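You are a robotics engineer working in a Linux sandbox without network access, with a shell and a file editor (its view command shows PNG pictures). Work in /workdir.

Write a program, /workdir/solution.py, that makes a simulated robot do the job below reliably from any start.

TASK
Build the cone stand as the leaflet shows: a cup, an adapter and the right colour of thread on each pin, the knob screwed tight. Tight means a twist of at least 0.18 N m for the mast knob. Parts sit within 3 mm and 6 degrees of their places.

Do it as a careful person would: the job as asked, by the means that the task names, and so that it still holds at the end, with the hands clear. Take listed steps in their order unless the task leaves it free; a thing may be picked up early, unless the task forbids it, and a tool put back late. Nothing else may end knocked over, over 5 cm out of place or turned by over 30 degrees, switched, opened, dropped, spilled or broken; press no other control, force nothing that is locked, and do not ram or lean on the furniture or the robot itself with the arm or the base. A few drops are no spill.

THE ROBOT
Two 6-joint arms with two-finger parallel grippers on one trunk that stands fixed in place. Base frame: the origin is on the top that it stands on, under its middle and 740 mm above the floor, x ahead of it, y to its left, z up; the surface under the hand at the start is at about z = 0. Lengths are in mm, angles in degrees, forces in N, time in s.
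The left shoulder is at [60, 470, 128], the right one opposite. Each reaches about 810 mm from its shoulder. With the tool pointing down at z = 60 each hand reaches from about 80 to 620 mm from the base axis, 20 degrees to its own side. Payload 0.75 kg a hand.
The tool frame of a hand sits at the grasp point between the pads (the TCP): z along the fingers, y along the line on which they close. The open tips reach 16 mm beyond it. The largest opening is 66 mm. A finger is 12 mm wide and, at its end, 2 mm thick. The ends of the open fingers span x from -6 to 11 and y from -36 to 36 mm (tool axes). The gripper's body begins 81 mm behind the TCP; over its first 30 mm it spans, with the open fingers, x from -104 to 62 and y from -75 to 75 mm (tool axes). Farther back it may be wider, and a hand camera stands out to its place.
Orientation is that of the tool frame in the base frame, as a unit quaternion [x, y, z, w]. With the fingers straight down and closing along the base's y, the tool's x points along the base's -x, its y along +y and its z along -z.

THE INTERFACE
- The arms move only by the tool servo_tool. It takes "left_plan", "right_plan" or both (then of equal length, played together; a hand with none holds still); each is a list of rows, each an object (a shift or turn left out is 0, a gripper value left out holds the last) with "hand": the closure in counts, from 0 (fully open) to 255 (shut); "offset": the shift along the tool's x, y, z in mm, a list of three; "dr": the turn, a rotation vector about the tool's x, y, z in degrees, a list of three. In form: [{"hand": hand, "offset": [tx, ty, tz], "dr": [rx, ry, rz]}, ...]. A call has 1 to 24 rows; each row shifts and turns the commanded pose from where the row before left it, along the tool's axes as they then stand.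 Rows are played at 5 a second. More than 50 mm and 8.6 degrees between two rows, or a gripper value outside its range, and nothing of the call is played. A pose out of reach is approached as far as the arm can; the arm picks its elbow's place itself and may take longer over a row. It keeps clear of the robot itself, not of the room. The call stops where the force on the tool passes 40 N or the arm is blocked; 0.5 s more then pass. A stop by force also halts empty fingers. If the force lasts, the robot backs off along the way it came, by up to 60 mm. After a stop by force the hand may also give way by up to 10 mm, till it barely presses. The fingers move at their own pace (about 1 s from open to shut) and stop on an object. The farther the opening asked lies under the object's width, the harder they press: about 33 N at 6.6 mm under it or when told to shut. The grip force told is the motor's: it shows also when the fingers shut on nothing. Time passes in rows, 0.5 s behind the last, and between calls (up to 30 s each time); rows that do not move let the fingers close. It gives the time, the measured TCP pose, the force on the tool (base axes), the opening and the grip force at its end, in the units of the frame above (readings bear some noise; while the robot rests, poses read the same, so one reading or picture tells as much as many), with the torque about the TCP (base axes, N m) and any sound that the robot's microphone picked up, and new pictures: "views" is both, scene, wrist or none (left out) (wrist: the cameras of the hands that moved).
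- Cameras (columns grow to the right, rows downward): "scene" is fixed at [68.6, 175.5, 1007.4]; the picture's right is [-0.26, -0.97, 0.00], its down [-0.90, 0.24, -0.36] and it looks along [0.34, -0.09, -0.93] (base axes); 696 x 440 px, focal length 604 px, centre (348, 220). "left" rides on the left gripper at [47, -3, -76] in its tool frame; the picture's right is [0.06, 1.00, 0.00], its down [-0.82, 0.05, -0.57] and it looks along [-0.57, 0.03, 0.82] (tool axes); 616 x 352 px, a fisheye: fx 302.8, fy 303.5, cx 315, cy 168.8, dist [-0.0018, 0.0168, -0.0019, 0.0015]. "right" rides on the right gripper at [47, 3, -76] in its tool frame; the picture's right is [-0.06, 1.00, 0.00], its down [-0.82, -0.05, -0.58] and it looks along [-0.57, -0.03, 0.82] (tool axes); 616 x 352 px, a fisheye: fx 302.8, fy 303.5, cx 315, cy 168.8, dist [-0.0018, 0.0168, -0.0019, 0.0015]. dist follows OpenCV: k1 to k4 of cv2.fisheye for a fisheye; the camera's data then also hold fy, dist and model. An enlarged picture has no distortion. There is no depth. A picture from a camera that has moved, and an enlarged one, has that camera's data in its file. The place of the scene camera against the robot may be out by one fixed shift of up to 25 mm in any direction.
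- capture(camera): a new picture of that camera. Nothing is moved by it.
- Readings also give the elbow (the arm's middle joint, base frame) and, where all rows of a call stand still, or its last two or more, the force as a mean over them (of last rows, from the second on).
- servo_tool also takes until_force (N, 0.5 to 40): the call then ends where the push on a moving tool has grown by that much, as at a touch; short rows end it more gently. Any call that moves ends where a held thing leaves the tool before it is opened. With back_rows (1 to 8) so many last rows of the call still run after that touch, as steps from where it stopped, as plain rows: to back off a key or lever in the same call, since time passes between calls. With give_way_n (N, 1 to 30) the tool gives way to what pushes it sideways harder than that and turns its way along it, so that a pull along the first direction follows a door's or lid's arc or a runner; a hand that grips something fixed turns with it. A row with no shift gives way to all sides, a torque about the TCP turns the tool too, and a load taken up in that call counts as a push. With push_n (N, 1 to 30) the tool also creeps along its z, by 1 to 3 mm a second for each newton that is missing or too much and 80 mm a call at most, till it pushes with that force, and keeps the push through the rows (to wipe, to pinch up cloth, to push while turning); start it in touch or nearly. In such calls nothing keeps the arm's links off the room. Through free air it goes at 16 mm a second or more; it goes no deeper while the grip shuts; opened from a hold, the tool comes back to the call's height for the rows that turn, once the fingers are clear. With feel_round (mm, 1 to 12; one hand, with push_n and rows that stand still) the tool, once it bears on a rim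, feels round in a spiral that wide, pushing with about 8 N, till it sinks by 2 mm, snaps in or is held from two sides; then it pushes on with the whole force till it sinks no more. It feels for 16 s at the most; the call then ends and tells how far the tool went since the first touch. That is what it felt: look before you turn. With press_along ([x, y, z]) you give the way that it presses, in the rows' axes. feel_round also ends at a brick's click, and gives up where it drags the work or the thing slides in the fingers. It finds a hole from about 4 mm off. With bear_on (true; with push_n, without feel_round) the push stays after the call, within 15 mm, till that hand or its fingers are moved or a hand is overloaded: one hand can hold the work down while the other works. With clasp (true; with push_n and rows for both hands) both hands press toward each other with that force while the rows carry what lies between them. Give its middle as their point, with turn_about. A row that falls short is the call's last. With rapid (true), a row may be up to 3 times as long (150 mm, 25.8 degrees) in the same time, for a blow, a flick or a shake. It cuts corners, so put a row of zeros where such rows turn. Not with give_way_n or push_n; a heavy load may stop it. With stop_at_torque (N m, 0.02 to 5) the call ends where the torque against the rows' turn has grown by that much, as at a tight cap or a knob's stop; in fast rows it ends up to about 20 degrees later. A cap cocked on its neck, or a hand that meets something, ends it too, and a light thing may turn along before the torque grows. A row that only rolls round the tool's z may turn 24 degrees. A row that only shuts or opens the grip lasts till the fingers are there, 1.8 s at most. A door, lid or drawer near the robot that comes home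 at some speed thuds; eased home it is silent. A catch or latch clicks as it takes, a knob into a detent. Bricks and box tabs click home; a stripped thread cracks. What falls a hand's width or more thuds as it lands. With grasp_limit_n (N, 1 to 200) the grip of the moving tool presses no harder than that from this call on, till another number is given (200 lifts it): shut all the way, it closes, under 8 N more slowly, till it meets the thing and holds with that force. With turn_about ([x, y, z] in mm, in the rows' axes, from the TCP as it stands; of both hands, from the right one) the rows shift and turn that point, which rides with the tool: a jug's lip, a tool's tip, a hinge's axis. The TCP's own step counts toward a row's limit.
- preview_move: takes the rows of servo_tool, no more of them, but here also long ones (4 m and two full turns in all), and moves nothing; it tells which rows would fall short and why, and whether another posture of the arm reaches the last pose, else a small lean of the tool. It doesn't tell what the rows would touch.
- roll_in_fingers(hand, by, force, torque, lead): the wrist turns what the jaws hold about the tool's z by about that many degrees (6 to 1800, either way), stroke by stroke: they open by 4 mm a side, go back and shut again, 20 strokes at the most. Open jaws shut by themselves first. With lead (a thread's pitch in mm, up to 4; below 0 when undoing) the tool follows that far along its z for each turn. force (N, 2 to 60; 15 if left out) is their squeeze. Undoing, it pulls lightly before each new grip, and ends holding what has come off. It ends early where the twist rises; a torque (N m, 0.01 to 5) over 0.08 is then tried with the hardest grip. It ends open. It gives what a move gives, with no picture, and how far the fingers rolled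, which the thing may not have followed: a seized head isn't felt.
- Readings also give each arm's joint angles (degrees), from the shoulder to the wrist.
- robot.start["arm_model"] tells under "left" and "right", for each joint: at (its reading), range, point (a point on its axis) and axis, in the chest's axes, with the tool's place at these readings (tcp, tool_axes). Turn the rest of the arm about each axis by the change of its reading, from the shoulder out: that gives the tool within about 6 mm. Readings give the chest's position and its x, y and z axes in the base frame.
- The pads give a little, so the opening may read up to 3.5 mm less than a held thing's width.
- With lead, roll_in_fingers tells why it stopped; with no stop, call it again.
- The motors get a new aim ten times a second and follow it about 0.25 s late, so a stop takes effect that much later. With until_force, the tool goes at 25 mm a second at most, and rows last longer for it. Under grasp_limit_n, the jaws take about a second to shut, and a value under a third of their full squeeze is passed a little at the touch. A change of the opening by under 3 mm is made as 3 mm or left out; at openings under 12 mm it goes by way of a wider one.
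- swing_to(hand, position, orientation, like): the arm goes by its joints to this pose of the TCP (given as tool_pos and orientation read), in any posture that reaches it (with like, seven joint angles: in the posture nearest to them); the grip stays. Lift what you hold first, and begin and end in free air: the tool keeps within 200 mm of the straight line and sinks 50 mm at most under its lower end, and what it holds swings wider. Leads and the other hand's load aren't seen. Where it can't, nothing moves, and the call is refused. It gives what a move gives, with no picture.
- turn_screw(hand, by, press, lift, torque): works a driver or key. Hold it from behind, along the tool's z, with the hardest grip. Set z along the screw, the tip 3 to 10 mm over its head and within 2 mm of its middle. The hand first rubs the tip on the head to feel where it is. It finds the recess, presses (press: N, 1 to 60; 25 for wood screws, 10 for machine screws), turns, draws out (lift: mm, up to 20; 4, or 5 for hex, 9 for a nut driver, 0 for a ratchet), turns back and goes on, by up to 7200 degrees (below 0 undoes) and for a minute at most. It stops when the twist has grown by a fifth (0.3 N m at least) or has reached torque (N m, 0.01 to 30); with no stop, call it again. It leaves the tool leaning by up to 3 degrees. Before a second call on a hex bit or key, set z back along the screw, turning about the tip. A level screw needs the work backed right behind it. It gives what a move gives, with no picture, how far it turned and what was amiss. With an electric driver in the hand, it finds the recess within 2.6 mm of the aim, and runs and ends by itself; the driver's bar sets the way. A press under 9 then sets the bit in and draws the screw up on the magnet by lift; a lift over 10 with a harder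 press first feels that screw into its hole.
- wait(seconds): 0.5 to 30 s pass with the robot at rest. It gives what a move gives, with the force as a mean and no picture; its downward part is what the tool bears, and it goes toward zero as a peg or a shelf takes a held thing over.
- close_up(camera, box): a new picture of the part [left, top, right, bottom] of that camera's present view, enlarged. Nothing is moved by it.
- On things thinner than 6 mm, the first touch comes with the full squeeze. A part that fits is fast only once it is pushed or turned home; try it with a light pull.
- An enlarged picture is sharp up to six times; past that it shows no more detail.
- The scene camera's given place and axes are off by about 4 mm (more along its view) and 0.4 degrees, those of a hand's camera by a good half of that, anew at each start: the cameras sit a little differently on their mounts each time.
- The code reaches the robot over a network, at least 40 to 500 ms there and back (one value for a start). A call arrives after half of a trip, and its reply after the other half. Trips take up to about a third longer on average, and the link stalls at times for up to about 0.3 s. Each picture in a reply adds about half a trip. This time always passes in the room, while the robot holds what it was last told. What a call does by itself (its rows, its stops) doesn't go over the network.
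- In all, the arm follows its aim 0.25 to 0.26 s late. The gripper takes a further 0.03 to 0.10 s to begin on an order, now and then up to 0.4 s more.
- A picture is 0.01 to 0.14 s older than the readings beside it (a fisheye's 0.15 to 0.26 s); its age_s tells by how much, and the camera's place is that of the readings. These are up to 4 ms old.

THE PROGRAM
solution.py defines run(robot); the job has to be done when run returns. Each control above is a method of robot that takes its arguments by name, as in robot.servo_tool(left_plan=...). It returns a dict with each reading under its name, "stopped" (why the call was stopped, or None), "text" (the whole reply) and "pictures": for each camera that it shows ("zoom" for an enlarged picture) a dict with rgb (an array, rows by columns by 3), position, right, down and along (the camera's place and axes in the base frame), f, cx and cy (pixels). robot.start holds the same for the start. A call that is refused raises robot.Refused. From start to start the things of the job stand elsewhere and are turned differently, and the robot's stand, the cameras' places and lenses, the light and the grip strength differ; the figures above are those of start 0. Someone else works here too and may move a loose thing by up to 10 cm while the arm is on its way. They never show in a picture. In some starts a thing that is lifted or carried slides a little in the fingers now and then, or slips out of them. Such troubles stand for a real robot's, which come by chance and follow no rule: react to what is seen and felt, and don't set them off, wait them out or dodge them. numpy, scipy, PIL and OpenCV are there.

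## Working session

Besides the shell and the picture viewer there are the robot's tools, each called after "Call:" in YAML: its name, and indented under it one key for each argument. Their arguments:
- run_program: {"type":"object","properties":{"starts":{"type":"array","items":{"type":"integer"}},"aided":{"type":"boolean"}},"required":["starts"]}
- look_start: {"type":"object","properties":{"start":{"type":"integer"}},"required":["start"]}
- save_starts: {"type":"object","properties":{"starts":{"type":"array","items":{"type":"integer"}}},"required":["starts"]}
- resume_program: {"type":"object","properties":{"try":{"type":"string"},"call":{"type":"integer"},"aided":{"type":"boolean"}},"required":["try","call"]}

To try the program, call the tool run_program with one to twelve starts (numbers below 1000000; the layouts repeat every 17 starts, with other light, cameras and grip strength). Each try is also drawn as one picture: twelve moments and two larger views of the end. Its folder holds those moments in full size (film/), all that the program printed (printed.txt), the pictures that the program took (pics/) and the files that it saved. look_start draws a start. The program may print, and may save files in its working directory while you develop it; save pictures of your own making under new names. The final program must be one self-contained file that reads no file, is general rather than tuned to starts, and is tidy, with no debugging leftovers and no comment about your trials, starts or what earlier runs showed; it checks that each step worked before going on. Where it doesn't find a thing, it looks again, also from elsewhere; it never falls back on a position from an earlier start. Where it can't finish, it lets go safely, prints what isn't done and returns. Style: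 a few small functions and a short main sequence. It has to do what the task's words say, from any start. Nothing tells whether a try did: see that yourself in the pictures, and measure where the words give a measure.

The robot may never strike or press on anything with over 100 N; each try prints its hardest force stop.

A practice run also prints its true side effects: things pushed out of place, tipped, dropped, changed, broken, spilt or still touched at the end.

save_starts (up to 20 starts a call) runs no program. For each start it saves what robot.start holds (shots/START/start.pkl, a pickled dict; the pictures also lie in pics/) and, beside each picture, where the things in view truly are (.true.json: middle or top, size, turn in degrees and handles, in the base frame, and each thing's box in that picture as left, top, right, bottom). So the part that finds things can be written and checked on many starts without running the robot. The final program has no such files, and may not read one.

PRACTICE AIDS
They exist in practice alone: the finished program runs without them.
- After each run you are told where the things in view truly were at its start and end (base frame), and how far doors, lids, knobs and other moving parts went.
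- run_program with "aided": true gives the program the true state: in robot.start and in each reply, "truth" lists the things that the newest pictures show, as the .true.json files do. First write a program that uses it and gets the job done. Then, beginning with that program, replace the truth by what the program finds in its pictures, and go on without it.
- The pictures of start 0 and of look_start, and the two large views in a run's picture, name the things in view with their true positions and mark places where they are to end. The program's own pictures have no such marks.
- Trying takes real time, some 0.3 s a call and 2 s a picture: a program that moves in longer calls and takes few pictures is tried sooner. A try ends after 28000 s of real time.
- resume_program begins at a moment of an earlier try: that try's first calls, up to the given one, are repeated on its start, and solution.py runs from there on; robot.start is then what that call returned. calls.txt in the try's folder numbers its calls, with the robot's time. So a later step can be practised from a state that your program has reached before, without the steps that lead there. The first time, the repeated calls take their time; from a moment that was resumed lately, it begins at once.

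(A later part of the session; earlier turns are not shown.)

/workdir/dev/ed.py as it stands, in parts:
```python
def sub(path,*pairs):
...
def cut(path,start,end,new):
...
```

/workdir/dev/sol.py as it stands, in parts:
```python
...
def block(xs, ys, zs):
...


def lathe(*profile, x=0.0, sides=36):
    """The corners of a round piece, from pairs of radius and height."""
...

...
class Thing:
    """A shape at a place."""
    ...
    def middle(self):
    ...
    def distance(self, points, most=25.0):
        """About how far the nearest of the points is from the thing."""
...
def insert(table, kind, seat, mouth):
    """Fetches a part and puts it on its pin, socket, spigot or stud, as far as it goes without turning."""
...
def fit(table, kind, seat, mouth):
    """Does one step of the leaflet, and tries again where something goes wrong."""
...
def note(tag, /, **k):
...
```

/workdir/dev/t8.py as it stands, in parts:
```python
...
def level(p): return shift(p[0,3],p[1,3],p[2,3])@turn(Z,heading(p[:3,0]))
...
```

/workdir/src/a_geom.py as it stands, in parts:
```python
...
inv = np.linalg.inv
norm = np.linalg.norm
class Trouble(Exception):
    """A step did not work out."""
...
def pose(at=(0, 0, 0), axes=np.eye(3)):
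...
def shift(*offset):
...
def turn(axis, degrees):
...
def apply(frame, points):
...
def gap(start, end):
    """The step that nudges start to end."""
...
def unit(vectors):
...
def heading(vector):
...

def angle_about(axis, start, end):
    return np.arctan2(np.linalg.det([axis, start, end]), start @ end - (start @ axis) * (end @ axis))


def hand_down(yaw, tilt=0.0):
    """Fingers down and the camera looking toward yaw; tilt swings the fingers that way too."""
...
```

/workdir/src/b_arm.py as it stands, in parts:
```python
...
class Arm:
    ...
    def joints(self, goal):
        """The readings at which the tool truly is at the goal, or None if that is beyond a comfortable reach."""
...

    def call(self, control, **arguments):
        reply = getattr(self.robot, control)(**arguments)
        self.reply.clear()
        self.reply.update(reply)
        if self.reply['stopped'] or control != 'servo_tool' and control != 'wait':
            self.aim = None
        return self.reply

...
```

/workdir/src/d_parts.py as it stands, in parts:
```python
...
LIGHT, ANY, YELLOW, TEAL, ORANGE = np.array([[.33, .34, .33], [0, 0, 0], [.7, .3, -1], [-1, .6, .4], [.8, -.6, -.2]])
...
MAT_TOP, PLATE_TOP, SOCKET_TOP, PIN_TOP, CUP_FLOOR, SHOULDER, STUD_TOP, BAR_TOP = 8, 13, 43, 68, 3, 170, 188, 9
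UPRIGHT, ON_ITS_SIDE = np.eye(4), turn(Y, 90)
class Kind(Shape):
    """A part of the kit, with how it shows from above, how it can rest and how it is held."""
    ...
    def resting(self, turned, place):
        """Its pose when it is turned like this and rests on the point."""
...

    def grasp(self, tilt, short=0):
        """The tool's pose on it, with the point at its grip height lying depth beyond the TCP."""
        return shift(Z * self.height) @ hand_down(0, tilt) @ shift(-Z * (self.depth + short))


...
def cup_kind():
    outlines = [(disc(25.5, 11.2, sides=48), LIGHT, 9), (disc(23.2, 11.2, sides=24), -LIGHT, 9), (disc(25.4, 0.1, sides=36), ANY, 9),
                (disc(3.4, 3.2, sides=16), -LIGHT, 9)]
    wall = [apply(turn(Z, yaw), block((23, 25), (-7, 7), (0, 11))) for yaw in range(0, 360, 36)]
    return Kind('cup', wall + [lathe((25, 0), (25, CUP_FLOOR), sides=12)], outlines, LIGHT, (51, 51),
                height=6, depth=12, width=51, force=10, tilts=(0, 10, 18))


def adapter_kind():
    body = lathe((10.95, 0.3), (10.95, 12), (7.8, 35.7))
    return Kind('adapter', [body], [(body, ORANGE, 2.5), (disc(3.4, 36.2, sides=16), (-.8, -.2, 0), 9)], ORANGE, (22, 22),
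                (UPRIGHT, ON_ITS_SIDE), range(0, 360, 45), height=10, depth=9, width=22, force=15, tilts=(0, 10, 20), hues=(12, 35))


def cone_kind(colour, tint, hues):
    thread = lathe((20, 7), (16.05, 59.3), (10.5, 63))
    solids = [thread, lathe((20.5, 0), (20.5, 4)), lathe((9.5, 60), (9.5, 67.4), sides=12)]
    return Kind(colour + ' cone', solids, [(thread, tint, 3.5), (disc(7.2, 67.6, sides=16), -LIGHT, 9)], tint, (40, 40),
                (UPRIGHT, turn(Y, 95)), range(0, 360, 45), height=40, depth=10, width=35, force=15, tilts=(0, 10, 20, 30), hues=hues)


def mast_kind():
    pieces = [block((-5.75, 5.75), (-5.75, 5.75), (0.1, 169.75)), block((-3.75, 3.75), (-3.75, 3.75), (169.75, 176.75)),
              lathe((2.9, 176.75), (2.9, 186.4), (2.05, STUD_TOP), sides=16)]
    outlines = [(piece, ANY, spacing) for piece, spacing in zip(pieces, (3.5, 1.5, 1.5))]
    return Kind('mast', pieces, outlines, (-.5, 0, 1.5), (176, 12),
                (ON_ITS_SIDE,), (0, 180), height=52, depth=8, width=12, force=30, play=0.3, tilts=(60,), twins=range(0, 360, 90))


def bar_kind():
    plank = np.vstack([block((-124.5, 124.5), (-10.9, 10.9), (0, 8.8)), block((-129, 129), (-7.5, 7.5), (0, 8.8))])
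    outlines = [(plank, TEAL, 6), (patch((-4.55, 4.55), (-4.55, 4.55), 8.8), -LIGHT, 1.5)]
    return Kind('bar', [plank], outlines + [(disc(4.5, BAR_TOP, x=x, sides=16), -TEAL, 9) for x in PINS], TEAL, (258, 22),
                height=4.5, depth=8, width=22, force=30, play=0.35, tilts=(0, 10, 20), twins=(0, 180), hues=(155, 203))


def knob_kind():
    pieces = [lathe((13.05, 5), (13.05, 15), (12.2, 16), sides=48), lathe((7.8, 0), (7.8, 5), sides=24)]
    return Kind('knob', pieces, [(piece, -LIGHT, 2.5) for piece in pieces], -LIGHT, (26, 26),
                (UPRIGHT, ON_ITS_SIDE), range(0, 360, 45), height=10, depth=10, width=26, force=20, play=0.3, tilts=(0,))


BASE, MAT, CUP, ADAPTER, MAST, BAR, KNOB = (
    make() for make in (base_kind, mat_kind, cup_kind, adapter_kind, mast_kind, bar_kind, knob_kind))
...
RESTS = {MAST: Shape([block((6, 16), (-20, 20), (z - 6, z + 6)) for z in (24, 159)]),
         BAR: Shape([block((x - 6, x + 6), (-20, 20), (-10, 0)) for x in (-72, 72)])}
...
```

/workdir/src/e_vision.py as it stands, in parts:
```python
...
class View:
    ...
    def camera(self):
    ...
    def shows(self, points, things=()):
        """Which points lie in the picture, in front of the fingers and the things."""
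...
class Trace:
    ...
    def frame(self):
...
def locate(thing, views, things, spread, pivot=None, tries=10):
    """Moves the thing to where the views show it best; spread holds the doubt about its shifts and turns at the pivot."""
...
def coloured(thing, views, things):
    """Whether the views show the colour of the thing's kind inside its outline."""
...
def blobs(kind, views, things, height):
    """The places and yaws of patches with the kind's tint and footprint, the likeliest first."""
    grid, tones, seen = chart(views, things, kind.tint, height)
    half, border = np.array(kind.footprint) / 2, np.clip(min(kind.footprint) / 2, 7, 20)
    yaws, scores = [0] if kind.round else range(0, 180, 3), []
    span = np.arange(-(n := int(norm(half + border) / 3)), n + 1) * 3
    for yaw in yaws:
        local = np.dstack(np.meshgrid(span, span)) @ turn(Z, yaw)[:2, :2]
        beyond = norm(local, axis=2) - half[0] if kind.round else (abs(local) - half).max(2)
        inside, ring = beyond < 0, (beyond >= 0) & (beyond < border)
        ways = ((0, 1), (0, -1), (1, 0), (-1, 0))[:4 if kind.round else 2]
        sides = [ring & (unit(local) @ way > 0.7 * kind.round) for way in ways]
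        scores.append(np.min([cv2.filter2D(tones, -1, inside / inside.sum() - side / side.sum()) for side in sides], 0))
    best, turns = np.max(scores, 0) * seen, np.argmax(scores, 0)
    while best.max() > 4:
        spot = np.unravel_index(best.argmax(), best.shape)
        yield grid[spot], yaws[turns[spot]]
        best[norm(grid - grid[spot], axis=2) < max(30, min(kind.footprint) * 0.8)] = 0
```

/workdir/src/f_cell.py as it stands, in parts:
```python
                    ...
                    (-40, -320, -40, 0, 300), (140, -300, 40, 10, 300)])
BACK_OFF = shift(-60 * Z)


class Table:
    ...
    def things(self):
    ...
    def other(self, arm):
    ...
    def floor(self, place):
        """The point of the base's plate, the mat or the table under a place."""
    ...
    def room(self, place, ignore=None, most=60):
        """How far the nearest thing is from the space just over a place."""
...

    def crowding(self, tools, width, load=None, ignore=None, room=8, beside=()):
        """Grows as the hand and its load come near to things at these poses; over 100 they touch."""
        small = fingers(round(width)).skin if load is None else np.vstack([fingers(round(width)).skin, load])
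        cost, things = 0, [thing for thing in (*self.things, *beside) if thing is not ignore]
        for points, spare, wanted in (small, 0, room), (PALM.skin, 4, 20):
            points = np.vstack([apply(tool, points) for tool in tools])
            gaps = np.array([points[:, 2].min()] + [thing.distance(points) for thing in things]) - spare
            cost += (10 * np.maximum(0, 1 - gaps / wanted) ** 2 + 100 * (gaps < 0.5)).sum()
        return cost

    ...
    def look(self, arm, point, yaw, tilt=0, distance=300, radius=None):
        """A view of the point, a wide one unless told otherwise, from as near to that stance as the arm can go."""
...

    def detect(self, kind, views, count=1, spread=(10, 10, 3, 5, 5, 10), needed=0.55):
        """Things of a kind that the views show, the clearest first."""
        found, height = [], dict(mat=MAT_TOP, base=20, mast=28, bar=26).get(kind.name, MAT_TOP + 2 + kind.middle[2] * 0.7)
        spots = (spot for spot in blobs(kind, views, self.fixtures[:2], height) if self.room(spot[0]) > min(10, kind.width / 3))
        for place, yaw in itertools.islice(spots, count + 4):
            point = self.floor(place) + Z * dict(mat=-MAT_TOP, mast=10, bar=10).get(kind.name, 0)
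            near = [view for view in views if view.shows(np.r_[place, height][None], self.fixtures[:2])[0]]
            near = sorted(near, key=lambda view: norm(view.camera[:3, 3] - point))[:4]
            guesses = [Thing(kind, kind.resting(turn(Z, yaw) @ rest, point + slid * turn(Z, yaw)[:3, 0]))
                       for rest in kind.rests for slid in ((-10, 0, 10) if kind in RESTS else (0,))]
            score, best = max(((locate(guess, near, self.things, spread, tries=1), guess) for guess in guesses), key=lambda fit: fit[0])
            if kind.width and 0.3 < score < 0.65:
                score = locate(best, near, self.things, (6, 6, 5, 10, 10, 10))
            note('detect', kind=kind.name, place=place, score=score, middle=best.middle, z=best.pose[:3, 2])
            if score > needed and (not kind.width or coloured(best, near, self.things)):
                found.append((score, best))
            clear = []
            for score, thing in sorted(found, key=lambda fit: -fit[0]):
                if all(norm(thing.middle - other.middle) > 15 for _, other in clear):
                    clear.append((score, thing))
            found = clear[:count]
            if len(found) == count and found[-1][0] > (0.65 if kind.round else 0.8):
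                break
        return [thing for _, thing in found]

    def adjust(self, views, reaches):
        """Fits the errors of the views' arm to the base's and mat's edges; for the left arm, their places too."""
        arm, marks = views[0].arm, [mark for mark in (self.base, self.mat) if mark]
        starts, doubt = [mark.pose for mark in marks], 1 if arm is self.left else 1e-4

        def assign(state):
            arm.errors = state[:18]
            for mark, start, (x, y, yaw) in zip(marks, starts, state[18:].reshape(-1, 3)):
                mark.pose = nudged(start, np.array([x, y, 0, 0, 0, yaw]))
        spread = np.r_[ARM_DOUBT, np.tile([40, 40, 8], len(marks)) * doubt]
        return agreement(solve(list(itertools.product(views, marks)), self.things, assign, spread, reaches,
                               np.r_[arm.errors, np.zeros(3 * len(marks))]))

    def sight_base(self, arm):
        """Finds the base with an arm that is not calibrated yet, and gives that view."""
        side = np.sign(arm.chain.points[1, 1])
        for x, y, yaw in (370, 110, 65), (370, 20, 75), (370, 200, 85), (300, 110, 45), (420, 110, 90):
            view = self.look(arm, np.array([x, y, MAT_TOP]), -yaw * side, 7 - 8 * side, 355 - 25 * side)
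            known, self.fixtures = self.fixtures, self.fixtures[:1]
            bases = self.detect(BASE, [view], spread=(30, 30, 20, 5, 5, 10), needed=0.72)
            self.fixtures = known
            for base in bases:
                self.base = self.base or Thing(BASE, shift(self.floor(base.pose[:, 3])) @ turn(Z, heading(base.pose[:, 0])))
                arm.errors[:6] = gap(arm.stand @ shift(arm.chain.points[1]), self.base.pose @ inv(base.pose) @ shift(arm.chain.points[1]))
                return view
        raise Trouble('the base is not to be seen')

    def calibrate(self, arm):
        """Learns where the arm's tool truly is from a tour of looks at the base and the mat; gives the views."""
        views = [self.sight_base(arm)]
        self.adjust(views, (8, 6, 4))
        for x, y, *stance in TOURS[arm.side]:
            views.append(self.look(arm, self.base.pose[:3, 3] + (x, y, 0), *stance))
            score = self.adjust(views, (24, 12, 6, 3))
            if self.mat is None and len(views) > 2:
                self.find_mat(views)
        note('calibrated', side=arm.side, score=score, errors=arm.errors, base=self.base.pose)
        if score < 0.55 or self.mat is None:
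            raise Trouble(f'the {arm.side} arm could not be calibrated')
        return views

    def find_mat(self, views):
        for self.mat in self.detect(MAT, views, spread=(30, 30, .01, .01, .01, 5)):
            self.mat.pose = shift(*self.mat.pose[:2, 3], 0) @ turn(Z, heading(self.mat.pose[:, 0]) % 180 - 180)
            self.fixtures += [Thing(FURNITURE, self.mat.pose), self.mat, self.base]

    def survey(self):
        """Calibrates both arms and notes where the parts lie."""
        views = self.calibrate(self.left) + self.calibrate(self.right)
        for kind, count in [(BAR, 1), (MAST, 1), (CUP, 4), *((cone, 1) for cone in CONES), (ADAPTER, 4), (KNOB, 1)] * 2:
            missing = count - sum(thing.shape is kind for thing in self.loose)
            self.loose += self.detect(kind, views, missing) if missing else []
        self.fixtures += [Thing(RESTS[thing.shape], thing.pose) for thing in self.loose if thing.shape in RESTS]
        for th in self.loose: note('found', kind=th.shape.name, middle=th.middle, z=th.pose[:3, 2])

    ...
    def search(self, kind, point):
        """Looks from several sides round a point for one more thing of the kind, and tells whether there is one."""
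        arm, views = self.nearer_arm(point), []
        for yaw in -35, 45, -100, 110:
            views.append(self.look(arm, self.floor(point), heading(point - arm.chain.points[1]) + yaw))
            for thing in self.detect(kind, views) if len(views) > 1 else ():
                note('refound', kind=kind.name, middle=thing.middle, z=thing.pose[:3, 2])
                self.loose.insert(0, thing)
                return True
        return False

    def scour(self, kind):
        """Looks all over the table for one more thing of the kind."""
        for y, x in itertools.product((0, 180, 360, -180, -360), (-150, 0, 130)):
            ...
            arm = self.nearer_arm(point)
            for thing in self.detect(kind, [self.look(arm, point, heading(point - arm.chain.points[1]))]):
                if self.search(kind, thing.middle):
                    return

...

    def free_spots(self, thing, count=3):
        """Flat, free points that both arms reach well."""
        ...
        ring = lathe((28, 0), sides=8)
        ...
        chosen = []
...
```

View /tmp/m.png

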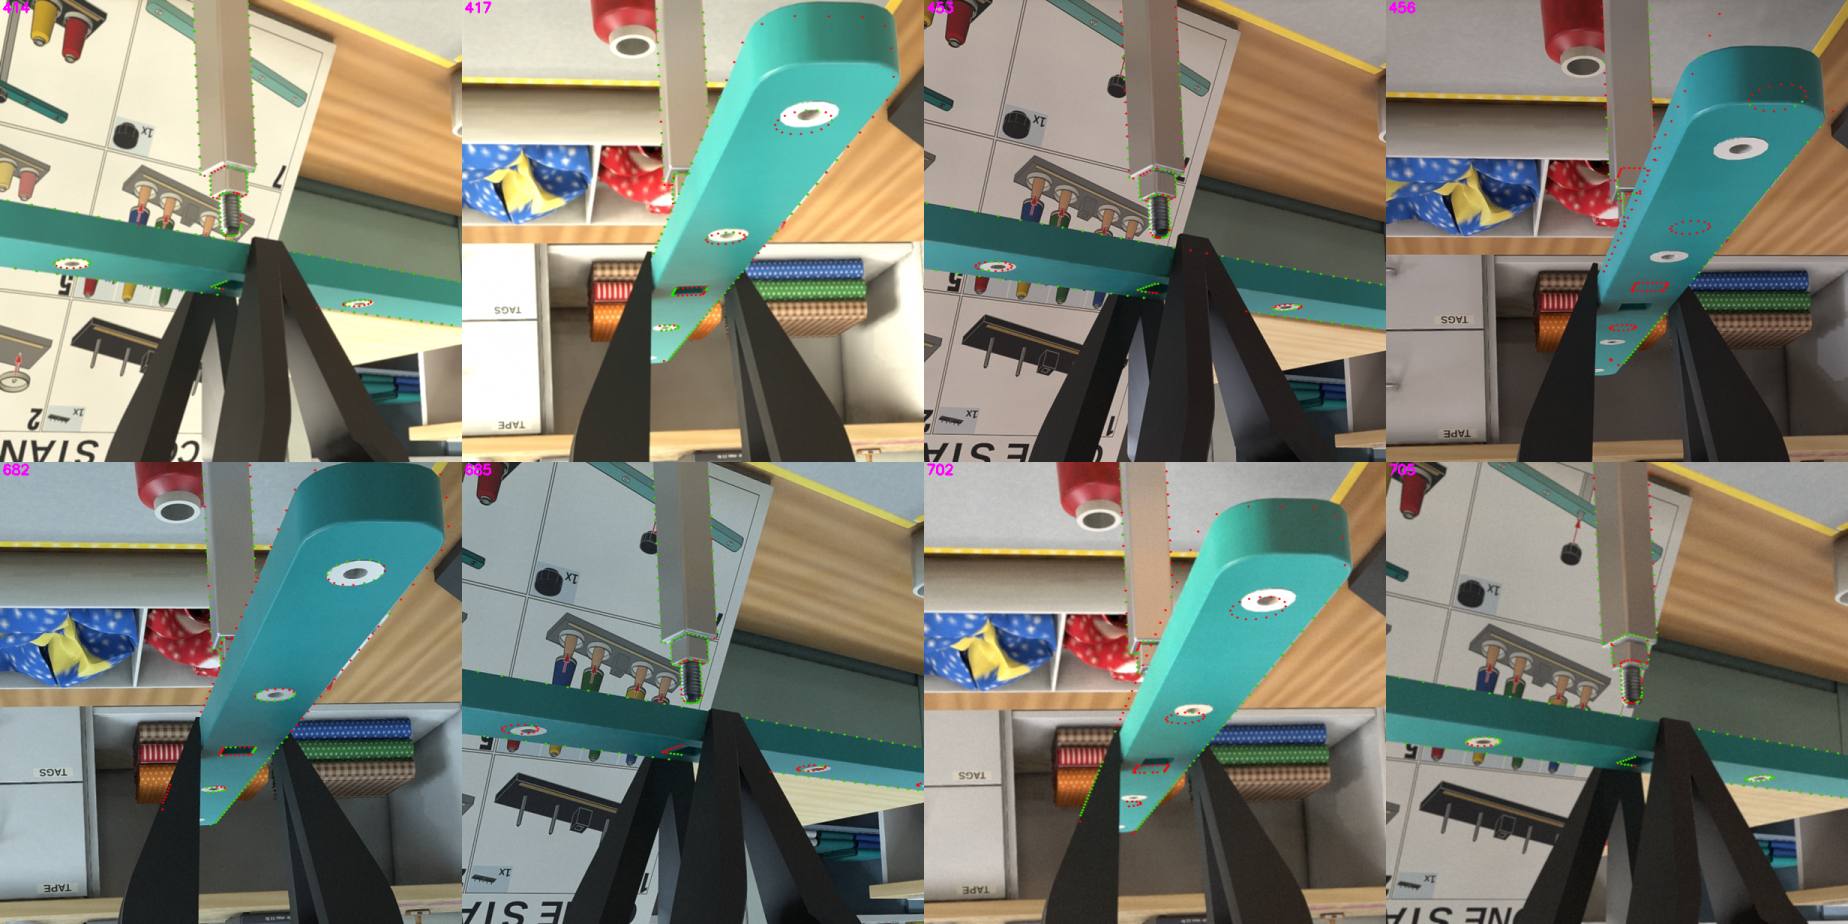

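```bash
cd /workdir/dev; rm -rf src_028; cp -r ../src src_028; cat > e_tmp.py <<'EOF'
from ed import *
# ---- arm
sub('b_arm.py',("""    def call(self, control, **arguments):
""","""    def leaning(self, goal, pivot=(0, 0, 0)):
        \"\"\"The goal, leant toward the shoulder about a point of the tool frame if the arm falls just short of it.\"\"\"
        centre = shift(apply(goal, pivot))
        across = unit(np.cross(centre[:3, 3] - self.chain.points[1], Z))
        goals = (centre @ turn(across, lean) @ inv(centre) @ goal for lean in np.arange(0, 9, 0.5))
        return next((leant for leant in goals if self.joints(leant) is not None), goal)

    def call(self, control, **arguments):
"""))
# ---- parts
sub('d_parts.py',
("""    def grasp(self, tilt, short=0):
        \"\"\"The tool's pose on it, with the point at its grip height lying depth beyond the TCP.\"\"\"
        return shift(Z * self.height) @ hand_down(0, tilt) @ shift(-Z * (self.depth + short))
""","""    def grasp(self, hold, tilt, short):
        \"\"\"The tool's pose on it, with the point that is held lying depth + short beyond the TCP.\"\"\"
        return shift(hold) @ hand_down(0, tilt) @ shift(-Z * (self.depth + short))

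    def tumbles(self, yaw):
        \"\"\"Turns that cover all the ways in which it can lie after a fall; a long thing points about toward yaw.\"\"\"
        if self.round:
            return [turn(Z, k * 137.5) @ turn(Y, np.degrees(np.arccos(z))) for k, z in enumerate(np.linspace(1, -1, 36))]
        return [turn(Z, yaw) @ turn(Y, pitch) @ turn(X, roll) @ rest
                for rest in self.rests for pitch in range(-48, 49, 12) for roll in (-30, 0, 30)]
"""),
("""    return Kind('cup', wall + [lathe((25, 0), (25, CUP_FLOOR), sides=12)], outlines, LIGHT, (51, 51),
                height=6, depth=12,""","""    return Kind('cup', wall + [lathe((25, 0), (25, CUP_FLOOR), sides=12)], outlines, LIGHT, (51, 51), lying=ON_ITS_SIDE,
                holds=[6 * Z], depth=12,"""),
("(UPRIGHT, ON_ITS_SIDE), range(0, 360, 45), height=10, depth=9,","(UPRIGHT, turn(Y, 97)), range(0, 360, 45), holds=[10 * Z], depth=9,"),
("height=40, depth=10,","holds=[40 * Z], depth=10,"),
("""    pieces = [block((-5.75, 5.75), (-5.75, 5.75), (0.1, 169.75)), block((-3.75, 3.75), (-3.75, 3.75), (169.75, 176.75)),
""","""    shaft = np.vstack([block((-x, x), (-y, y), (0.1, 169.75)) for x, y in ((6, 5.45), (5.45, 6))])
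    pieces = [shaft, block((-3.75, 3.75), (-3.75, 3.75), (169.75, 176.75)),
"""),
("""(176, 12),
                (ON_ITS_SIDE,), (0, 180), height=52, depth=8,""","""(176, 12), (ON_ITS_SIDE,), (0, 180),
                holds=[52 * Z, 75 * Z, 98 * Z], depth=8,"""),
("height=4.5, depth=8, width=22, force=30, play=0.35, tilts=(0, 10, 20), twins=(0, 180), hues=(155, 203))",
 "holds=[(x, 0, 4.5) for x in (0, 30, -30)], depth=8, width=22, force=30, play=0.35, tilts=(0, 10, 20),\n                twins=(0, 180), hues=(155, 203))"),
("height=10, depth=10, width=26,","holds=[10 * Z], depth=10, width=26,"))
# ---- table
sub('f_cell.py',
("BACK_OFF = shift(-60 * Z)\n","BACK_OFF, TOUCH = shift(-60 * Z), 1000\n"),
("at these poses; over 100 they touch.","at these poses; from TOUCH on they touch."),
("100 * (gaps < 0.5)","TOUCH * (gaps < 0.5)"),
("""    def crowding(self, tools""","""    def clearance(self, thing, ignore=None):
        \"\"\"How far the thing is from the table and from all other things.\"\"\"
        points = apply(thing.pose, thing.shape.skin)
        return min(points[:, 2].min(), *(other.distance(points) for other in self.things if other is not ignore))

    def crowding(self, tools"""))
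cut('f_cell.py',"    def detect(self, kind","    def adjust(self",'''    def rested(self, kind, views):
        """For each likely spot, the poses in which a thing of the kind could rest there."""
        height = dict(mat=MAT_TOP, base=20, mast=28, bar=26).get(kind.name, MAT_TOP + 2 + kind.middle[2] * 0.7)
        for _, place, yaw in blobs(kind, views, self.fixtures[:2], height):
            if self.room(place) > min(10, kind.width / 3):
                point = self.floor(place) + Z * dict(mat=-MAT_TOP, mast=10, bar=10).get(kind.name, 0)
                yield [kind.resting(turn(Z, yaw) @ rest, point + slid * turn(Z, yaw)[:3, 0])
                       for rest in kind.rests for slid in ((-10, 0, 10) if kind in RESTS else (0,))]

    def tumbled(self, kind, views):
        """The same for a thing that may have fallen on or against others."""
        spots = [(-merit, height, *place, yaw) for height in (15, 35, 55, 75, 95)
                 for merit, place, yaw in itertools.islice(blobs(kind, views, self.things, height), 3)]
        for _, height, x, y, yaw in sorted(spots):
            yield [shift(x, y, height) @ turned @ shift(-kind.middle) for turned in kind.tumbles(yaw)]

    def detect(self, kind, views, spots, count=1, spread=(10, 10, 3, 5, 5, 10), needed=0.55):
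        """Things of a kind that the views show at the spots, the clearest first."""
        found = []
        for places in itertools.islice(spots(kind, views), count + 4):
            guesses = [Thing(kind, place) for place in places]
            point = guesses[0].middle + 3 * Z
            near = [view for view in views if view.shows(point[None], self.fixtures[:2])[0]]
            near = sorted(near, key=lambda view: norm(view.camera[:3, 3] - point))[:4]
            if not near:
                continue
            score, best = max(((locate(guess, near, self.things, spread, tries=1), guess) for guess in guesses), key=lambda fit: fit[0])
            if kind.width and 0.3 < score < 0.65:
                score = locate(best, near, self.things, (6, 6, 5, 10, 10, 10))
            note('detect', kind=kind.name, place=point, score=score, middle=best.middle, z=best.pose[:3, 2], clear=self.clearance(best))
            if score > needed and (not kind.width or -4 < self.clearance(best) < 14 and coloured(best, near, self.things)):
                found.append((score, best))
            clear = []
            for score, thing in sorted(found, key=lambda fit: -fit[0]):
                if all(norm(thing.middle - other.middle) > 15 for _, other in clear):
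                    clear.append((score, thing))
            found = clear[:count]
            if len(found) == count and found[-1][0] > (0.65 if kind.round else 0.8):
                break
        return [thing for _, thing in found]

''')
cut('f_cell.py',"    def sight_base(self","        self.adjust(views, (8, 6, 4))",'''    def sight_base(self, arm):
        """Looks for the base; gives a view of it and its pose in that view."""
        side = np.sign(arm.chain.points[1, 1])
        for x, y, yaw in (370, 110, 65), (370, 20, 75), (370, 200, 85), (300, 110, 45), (420, 110, 90):
            view = self.look(arm, np.array([x, y, MAT_TOP]), -yaw * side, 7 - 8 * side, 355 - 25 * side)
            known, self.fixtures = self.fixtures, self.fixtures[:1]
            bases = self.detect(BASE, [view], self.rested, spread=(30, 30, 20, 5, 5, 10), needed=0.72)
            self.fixtures = known
            for base in bases:
                return view, base.pose
        raise Trouble('the base is not to be seen')

    def follow_base(self):
        """Measures the base anew, and takes along what is fitted on it."""
        before, spread = self.base.pose, (5, 5, .01, .01, .01, 2)
        view = self.look(self.left, before[:3, 3], -65, 0, 350)
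        if locate(self.base, [view], self.things, spread) < 0.6:
            self.base.pose = before
            view, seen = self.sight_base(self.left)
            self.base.pose = level(seen, MAT_TOP)
            locate(self.base, [view], self.things, spread)
        for thing in self.fitted:
            thing.pose = self.base.pose @ inv(before) @ thing.pose

    def calibrate(self, arm):
        """Learns where the arm's tool truly is from a tour of looks at the base and the mat; gives the views."""
        arm.errors, foot = np.zeros(18), shift(arm.chain.points[1])
        view, seen = self.sight_base(arm)
        self.base, views = self.base or Thing(BASE, level(seen, MAT_TOP)), [view]
        arm.errors[:6] = gap(foot, self.base.pose @ inv(seen) @ foot)
''')
sub('f_cell.py',
("""        for self.mat in self.detect(MAT, views, spread=(30, 30, .01, .01, .01, 5)):
""","""        for self.mat in self.detect(MAT, views, self.rested, spread=(30, 30, .01, .01, .01, 5)):
"""),
("""        views = self.calibrate(self.left) + self.calibrate(self.right)
""","""        self.fixtures, self.base, self.mat = self.fixtures[:1], None, None
        views = self.calibrate(self.left) + self.calibrate(self.right)
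"""),
("self.detect(kind, views, missing) if missing","self.detect(kind, views, self.rested, missing) if missing"),
("""            for thing in self.detect(kind, views) if len(views) > 1 else ():
                note('refound', kind=kind.name, middle=thing.middle, z=thing.pose[:3, 2])
                self.loose.insert(0, thing)
                return True
        return False
""","""            if len(views) > 1 and (found := self.detect(kind, views, self.rested, needed=0.7)):
                break
        else:
            found = self.detect(kind, views, self.tumbled, spread=(12, 12, 12, 20, 20, 20), needed=0.7) or self.detect(kind, views, self.either)
        for thing in found: note('refound', kind=kind.name, middle=thing.middle, z=thing.pose[:3, 2])
        self.loose[:0] = found
        return bool(found)
"""),
("""            for thing in self.detect(kind, [self.look(arm, point, heading(point - arm.chain.points[1]))]):
""","""            for thing in self.detect(kind, [self.look(arm, point, heading(point - arm.chain.points[1]))], self.rested, needed=0.45):
"""))
cut('f_cell.py',"    def free_spots(self",None,'''    def free_places(self, thing, turns):
        """Poses for the thing, so turned, at up to three flat, free spots that both arms reach well."""
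        spots = [self.floor(place) for place in itertools.product(range(170, 340, 20), range(-160, 170, 20))]
        ring = lathe((28, 0), sides=8)
        spots = [spot for spot in spots if all(self.floor(spot + step)[2] == spot[2] <= MAT_TOP for step in ring)]
        spots.sort(key=lambda spot: max(norm(arm.chain.points[1] - spot) for arm in (self.left, self.right)) - 5 * self.room(spot, thing))
        chosen, places = [], []
        for spot in spots:
            if len(chosen) < 3 and all(norm(spot - other) > 45 for other in chosen):
                poses = [thing.shape.resting(turned, spot) for turned in turns]
                poses = [place for place in poses if self.clearance(Thing(thing.shape, shift(10 * Z) @ place), thing) > 9]
                chosen, places = chosen + [spot] * bool(poses), places + poses
        return places
''')
sub('a_geom.py',("def angle_about(","""def level(frame, height):
    \"\"\"The frame set upright at a height.\"\"\"
    return shift(*frame[:2, 3], height) @ turn(Z, heading(frame[:, 0]))


def angle_about("""))
sub('e_vision.py',("        yield grid[spot], yaws[turns[spot]]\n","        yield best[spot], grid[spot], yaws[turns[spot]]\n"),
("The places and yaws of patches","The contrasts, places and yaws of patches"))
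EOF
python3 e_tmp.py; grep -n "level" ../src/*.py | cut -c1-140
```

```text
../src/a_geom.py:63:def level(frame, height):
../src/e_vision.py:57:        self.expected, self.points, self.normals, self.levels = len(rows), rows[:0, 0], np.zeros((0, 2)), np.zeros(0)
../src/e_vision.py:75:        self.levels = ((pixels * normals).sum(1) + offsets)[found]
../src/e_vision.py:82:        return (self.view.pixels(apply(self.frame(), self.points)) * self.normals).sum(1) - self.levels
../src/f_cell.py:167:            self.base.pose = level(seen, MAT_TOP)
../src/f_cell.py:176:        self.base, views = self.base or Thing(BASE, level(seen, MAT_TOP)), [view]
../src/h_job.py:67:    for level in sorted({max(mouth - 14, -1), -1}, reverse=True):
../src/h_job.py:69:            if not extra or height(arm, place) > level + 3.5:
../src/h_job.py:70:                arm.slide(holding(arm, place, level - extra), pace=10, free=False)
../src/h_job.py:71:                note('lowered', level=level, at=(inv(place) @ arm.tool() @ arm.held)[:3, 3], force=arm.reply[arm.side + '
../src/h_job.py:72:        if height(arm, place) > level + 4:
```

```bash
cd /workdir; wc -l src/*.py; cat src/a_geom.py src/b_arm.py
```

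```text
   75 src/a_geom.py
  255 src/b_arm.py
   97 src/c_shapes.py
  112 src/d_parts.py
  169 src/e_vision.py
  257 src/f_cell.py
  161 src/g_work.py
  241 src/h_job.py
   49 src/z_dev.py
 1416 total
"""Builds the cone stand: cups, adapters, thread cones, mast, guide bar and knob, in the leaflet's order.

Lengths are in mm, poses are 4x4 matrices in the base frame, angles are in degrees unless they are joint angles.
"""
import colorsys
import contextlib
import functools
import itertools

import cv2
import numpy as np
from scipy.spatial import ConvexHull
from scipy.spatial.transform import Rotation

X, Y, Z = np.eye(3)
inv = np.linalg.inv
norm = np.linalg.norm


class Trouble(Exception):
    """A step did not work out."""


# ---------------------------------------------------------------- poses

def pose(at=(0, 0, 0), axes=np.eye(3)):
    result = np.eye(4)
    result[:3, :3], result[:3, 3] = axes, at
    return result


def shift(*offset):
    return pose(np.ravel(offset))


def turn(axis, degrees):
    return pose(axes=cv2.Rodrigues(np.asarray(axis, float) * np.radians(degrees))[0])


def apply(frame, points):
    return np.asarray(points, float) @ frame[:3, :3].T + frame[:3, 3]


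def nudged(frame, step):
    """The frame shifted by step[:3] and turned about its own origin by the rotation vector step[3:]."""
    return pose(frame[:3, 3] + step[:3], turn(step[3:], 1)[:3, :3] @ frame[:3, :3])


def gap(start, end):
    """The step that nudges start to end."""
    rotation = Rotation.from_matrix(end[:3, :3] @ start[:3, :3].T)
    return np.r_[end[:3, 3] - start[:3, 3], rotation.as_rotvec(degrees=True)]


def unit(vectors):
    return vectors / (norm(vectors, axis=-1, keepdims=True) + 1e-12)


def heading(vector):
    return np.degrees(np.arctan2(vector[1], vector[0]))


def level(frame, height):
    """The frame set upright at a height."""
    return shift(*frame[:2, 3], height) @ turn(Z, heading(frame[:, 0]))


def angle_about(axis, start, end):
    return np.arctan2(np.linalg.det([axis, start, end]), start @ end - (start @ axis) * (end @ axis))


def hand_down(yaw, tilt=0.0):
    """Fingers down and the camera looking toward yaw; tilt swings the fingers that way too."""
    return turn(Z, yaw) @ turn(Y, 180 - tilt)


# ---------------------------------------------------------------- arms

WRIST_LEVER, ROLL_LIMIT = 195, 162


class Chain:
    """Kinematics of one arm, in the terms of its own readings."""
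    JOINTS = [0, 1, 3, 4, 5, 6]

    def __init__(self, start, side):
        model = start['arm_model'][side]
        chest = pose(start['chest position'], np.transpose(start['chest axes']))
        self.at = np.radians(model['at'])[self.JOINTS]
        self.low, self.high = np.radians(model['range'])[self.JOINTS].T
        self.points = apply(chest, model['point'])[self.JOINTS]
        self.axes = unit(np.array(model['axis'])[self.JOINTS] @ chest[:3, :3].T)
        self.tool = chest @ pose(model['tcp'], Rotation.from_matrix(np.transpose(model['tool_axes'])).as_matrix())

    def forward(self, q):
        """The tool's pose, and the joints' places and axes."""
        frame, points, axes = np.eye(4), [], []
        for point, axis, angle in zip(self.points, self.axes, q - self.at):
            points.append(apply(frame, point))
            axes.append(frame[:3, :3] @ axis)
            rotation = cv2.Rodrigues(axis * angle)[0]
            frame = frame @ pose(point - rotation @ point, rotation)
        return frame @ self.tool, np.array(points), np.array(axes)

    def inverse(self, goal):
        """Joint angles with the elbow up and the wrist bent down, or None out of reach."""
        a, shoulder = self.axes, self.points[1]
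        upper, fore = self.points[2] - shoulder, self.points[4] - self.points[2]
        motion = goal @ inv(self.tool)
        wrist = apply(motion, self.points[4]) - shoulder
        cosine = (wrist @ wrist - upper @ upper - fore @ fore) / (2 * norm(upper) * norm(fore))
        if abs(cosine) > 1:
            return None
        d, bend = np.zeros(6), angle_about(a[2], upper, fore)
        spin = lambda j: cv2.Rodrigues(a[j] * d[j])[0]
        d[0] = angle_about(a[0], upper + fore, wrist)
        d[2] = np.sign(bend) * np.arccos(cosine) - bend
        d[1] = angle_about(a[1], upper + spin(2) @ fore, spin(0).T @ wrist)
        rest = (spin(0) @ spin(1) @ spin(2)).T @ motion[:3, :3]
        bend = angle_about(a[4], a[3], a[5])
        d[4] = np.sign(bend) * np.arccos(np.clip(a[3] @ rest @ a[5], -1, 1)) - bend
        d[3] = angle_about(a[3], spin(4) @ a[5], rest @ a[5])
        d[5] = angle_about(a[5], a[4], (spin(3) @ spin(4)).T @ rest @ a[4])
        return (self.at + d + np.pi) % (2 * np.pi) - np.pi

    def load(self, q):
        """The weight's torque on each joint, roughly, in N m."""
        tool, points, axes = self.forward(q)
        knots = np.array([points[1], points[2], points[4], tool[:3, 3]])
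        weights = np.array([[1, 1, 1], [1, 1, 1], [0, 1, 1], [0, 0, 1], [0, 0, 1], [0, 0, 0]]) * [0.0128, 0.0128, 0.0088]
        levers = weights @ (knots[1:] + knots[:-1]) / 2 - weights.sum(1)[:, None] * points
        return (np.cross(Z, levers) * axes).sum(1)


class Arm:
    """Moves one arm to true poses, allowing for its calibration, its sag and its joints' friction."""

    def __init__(self, robot, side, reply):
        self.robot, self.side, self.chain = robot, side, Chain(robot.start, side)
        self.errors = np.zeros(18)  # the stand's place, the joints' zeros, the camera's place
        self.reply = reply  # the robot's last reply, shared by the arms
        self.nominal_mount = inv(self.read_pose()) @ camera_pose(robot.start['pictures'][side])
        self.aim = None  # the commanded joint angles, while they are known
        self.load = self.held = self.origin = None  # the thing in the fingers, its pose in the tool frame, and where it lay
        # Each joint rests behind its aim by: a constant + a share of its load + friction against its last motion.
        self.lag = np.array([[0, 0, .27], [0, -.125, .62], [0, -.135, .55], [0, -.3, .2], [0, -.3, .2], [0, 0, .35]])
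        self.lag_cov = np.array([np.diag([.01, share ** 2, .01]) for share in (0, .03, .03, .3, .3, 0)])

    def read_pose(self):
        reply, side = self.reply, self.side
        return pose(reply[side + '_tool_pos'], Rotation.from_quat(reply[side + '_orientation']).as_matrix())

    @property
    def q(self):
        return self.chain.inverse(self.read_pose())

    @property
    def width(self):
        return self.reply[self.side + '_grip_width']

    @property
    def stand(self):
        foot = shift(self.chain.points[1])
        return nudged(foot, self.errors[:6]) @ inv(foot)

    @property
    def mount(self):
        return nudged(self.nominal_mount, self.errors[12:])

    def tool(self, q=None):
        """Where the tool truly is at these readings."""
        return self.stand @ self.chain.forward((self.q if q is None else q) + np.radians(self.errors[6:12]))[0]

    def body(self):
        """The hand and its load, as things."""
        tool = self.tool()
        load = [Thing(self.load.shape, tool @ self.held)] if self.load else []
        return [Thing(PALM, tool), Thing(fingers(round(self.width)), tool)] + load

    def joints(self, goal):
        """The readings at which the tool truly is at the goal, or None if that is beyond a comfortable reach."""
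        q = self.chain.inverse(inv(self.stand) @ goal)
        if q is None:
            return None
        q -= np.radians(self.errors[6:12])
        low = np.maximum(self.chain.low + 0.06, np.radians([-180, -180, 19, -180, 12, -180]))
        return q if (q > low).all() and (q < self.chain.high - 0.06).all() else None

    def leaning(self, goal, pivot=(0, 0, 0)):
        """The goal, leant toward the shoulder about a point of the tool frame if the arm falls just short of it."""
        centre = shift(apply(goal, pivot))
        across = unit(np.cross(centre[:3, 3] - self.chain.points[1], Z))
        goals = (centre @ turn(across, lean) @ inv(centre) @ goal for lean in np.arange(0, 9, 0.5))
        return next((leant for leant in goals if self.joints(leant) is not None), goal)

    def call(self, control, **arguments):
        reply = getattr(self.robot, control)(**arguments)
        self.reply.clear()
        self.reply.update(reply)
        if self.reply['stopped'] or control != 'servo_tool' and control != 'wait':
            self.aim = None
        return self.reply

    def servo(self, rows, **options):
        return self.call('servo_tool', **{self.side + '_plan': rows}, **options)

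    def aim_for(self, q, ways=np.zeros(6)):
        """The joint angles to command for the arm to get to q, with its joints moving these ways."""
        return q + np.radians((self.lag * np.c_[np.ones(6), self.chain.load(q), ways]).sum(1))

    def take_aim(self):
        """Makes the command known, if it isn't, by giving the one that holds the arm where it is."""
        if self.aim is None:
            aim = self.aim_for(self.q)
            goal = self.chain.forward(aim)[0]
            self.call('swing_to', hand=self.side, position=goal[:3, 3].tolist(), like=self.reply[self.side + '_joint angles'],
                      orientation=Rotation.from_matrix(goal[:3, :3]).as_quat().tolist())
            self.aim = aim

    def play(self, aims):
        """Sends the aims as rows."""
        poses, self.aim = [self.chain.forward(aim)[0] for aim in (self.aim, *aims)], aims[-1]
        steps = [gap(np.eye(4), inv(start) @ end) for start, end in zip(poses, poses[1:])]
        for first in range(0, len(steps), 24):
            if self.servo([dict(offset=step[:3].tolist(), dr=step[3:].tolist()) for step in steps[first:first + 24]])['stopped']:
                raise Trouble('a move was stopped: ' + self.reply['stopped'])

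    def follow(self, path, free=True, joints=True):
        """Runs the joints along a path, one point a row, then eases off the friction so that the arm stays put."""
        self.take_aim()
        start, ways, aims = self.q, np.zeros(6), []
        last = start.copy()
        for q in path:
            moving = abs(q - last) > np.radians(0.03)
            ways[moving], last[moving] = np.sign(q - last)[moving], q[moving]
            aims.append(self.aim_for(q, ways))
        self.play(np.where(joints, aims + aims[-1:] * 2 + [self.aim_for(path[-1])], self.aim))
        if free:
            self.learn_lag(path[-1], ways, abs(self.q - start) > np.radians(0.5))

    def learn_lag(self, wanted, ways, moved):
        missing = np.degrees(wanted - self.q)
        for j, terms in enumerate(np.c_[np.ones(6), self.chain.load(wanted), ways]):
            if moved[j] and abs(missing[j]) < 1:
                cov = self.lag_cov[j] + np.diag([4e-4, 0, 1e-4])
                gain = cov @ terms / (terms @ cov @ terms + 0.02)
                self.lag[j] += gain * missing[j]
                self.lag_cov[j] = cov - np.outer(gain, terms @ cov)

    def route(self, *stations):
        """Rows of joint positions along straight lines in the joints."""
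        path = []
        for start, end in zip(stations, stations[1:]):
            fine = [self.chain.forward(q)[0] for q in np.linspace(start, end, 9)]
            rows = 8 * max(max(norm(step[:3]) / 36, norm(step[3:]) / 6.5) for step in map(gap, fine, fine[1:]))
            path += [start + (end - start) * share for share in ramp(rows)]
        return path

    def slide(self, *goals, pace=20, free=True):
        """Goes through the goals along straight lines, by at most pace mm a row."""
        path = []
        for start, goal in zip((self.tool(), *goals), goals):
            step = gap(start, goal)
            path += [self.joints(nudged(start, step * share)) for share in ramp(max(norm(step[:3]) / pace, norm(step[3:]) / 4))]
        if any(q is None for q in path):
            raise Trouble('a pose is out of reach')
        self.follow(path, free)

    def settle(self, goal, within=0.5):
        """Goes to the goal again and again, till the tool rests that near to it sideways."""
        for _ in range(8):
            miss = gap(self.tool(), goal)
            if norm(miss[:2]) < within and abs(miss[2]) < 2 and norm(miss[3:]) < 0.5:
                break
            self.slide(goal, pace=10)

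    def steps_to(self, point, target):
        """The turns of the shoulder and of the wrist that bring a point of the tool frame to the target."""
        (_, points, axes), here, steps = self.chain.forward(self.q), apply(self.tool(), point), np.zeros(6)
        steps[[1, 3, 4]] = np.linalg.solve(np.cross(axes, here - points)[[1, 3, 4]].T, target - here)
        return steps

    def trim(self, point, target, within):
        """Bends the wrist, which moves finest, till the shoulder alone will bring the point that near to the target."""
        extra = np.zeros(6)
        for _ in range(12):
            steps = self.steps_to(point, target) * (0, 0, 0, 1, 1, 0)
            if norm(steps) * WRIST_LEVER < within:
                break
            steps *= abs(steps) * WRIST_LEVER > within * 0.6
            extra *= extra * steps > 0
            self.follow([self.q + steps + extra], joints=steps != 0)
            extra += 0.7 * self.steps_to(point, target) * (self.steps_to(point, target) * steps > 0)

    def dip(self, point, target):
        """Lowers the point to the target's height by the shoulder alone, so that no other joint's friction sways it."""
        start, steps = self.q, self.steps_to(point, target) * (0, 1, 0, 0, 0, 0)
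        self.follow([start + steps * share for share in ramp(np.degrees(steps[1]) / 0.25)], free=False, joints=steps != 0)

    def roll(self, angle, pace, sink=0.0, **options):
        """Rolls the wrist toward a joint angle for one call, by at most pace a row; tells whether it was stopped."""
        self.take_aim()
        way = np.clip(np.degrees(self.aim[5]) - angle, -24 * pace, 24 * pace)
        rows = int(abs(way) / pace - 1e-6) + 1
        self.aim = None if sink else self.aim - np.radians([0, 0, 0, 0, 0, way])
        return self.servo([dict(dr=[0, 0, way / rows], offset=[0, 0, sink / rows])] * rows, **options)['stopped']

    def rise(self, height):
        """Goes straight up, as far as it reaches."""
        goals = [shift(Z * up) @ self.tool() for up in np.arange(height, 0, -5)]
        for goal in [goal for goal in goals if self.joints(goal) is not None][:1]:
            self.slide(goal, pace=12, free=False)

    def open(self, width):
        self.servo([dict(hand=int(255 * max(0, 1 - width / 66))), {}])

    def shut(self, force):
        self.servo([dict(hand=255), {}, {}], grasp_limit_n=force)


def ramp(rows):
    """Shares of a move, at most 1/rows apart, that start and end gently."""
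    steps = np.r_[0.5, np.ones(max(0, int(np.ceil(rows - 1.3)))), 0.55, 0.25] if rows > 0.4 else np.ones(1)
    return np.cumsum(steps) / steps.sum()


def camera_pose(picture):
    axes = np.transpose([picture['right'], picture['down'], picture['along']])
    return pose(picture['position'], Rotation.from_matrix(axes).as_matrix())
```

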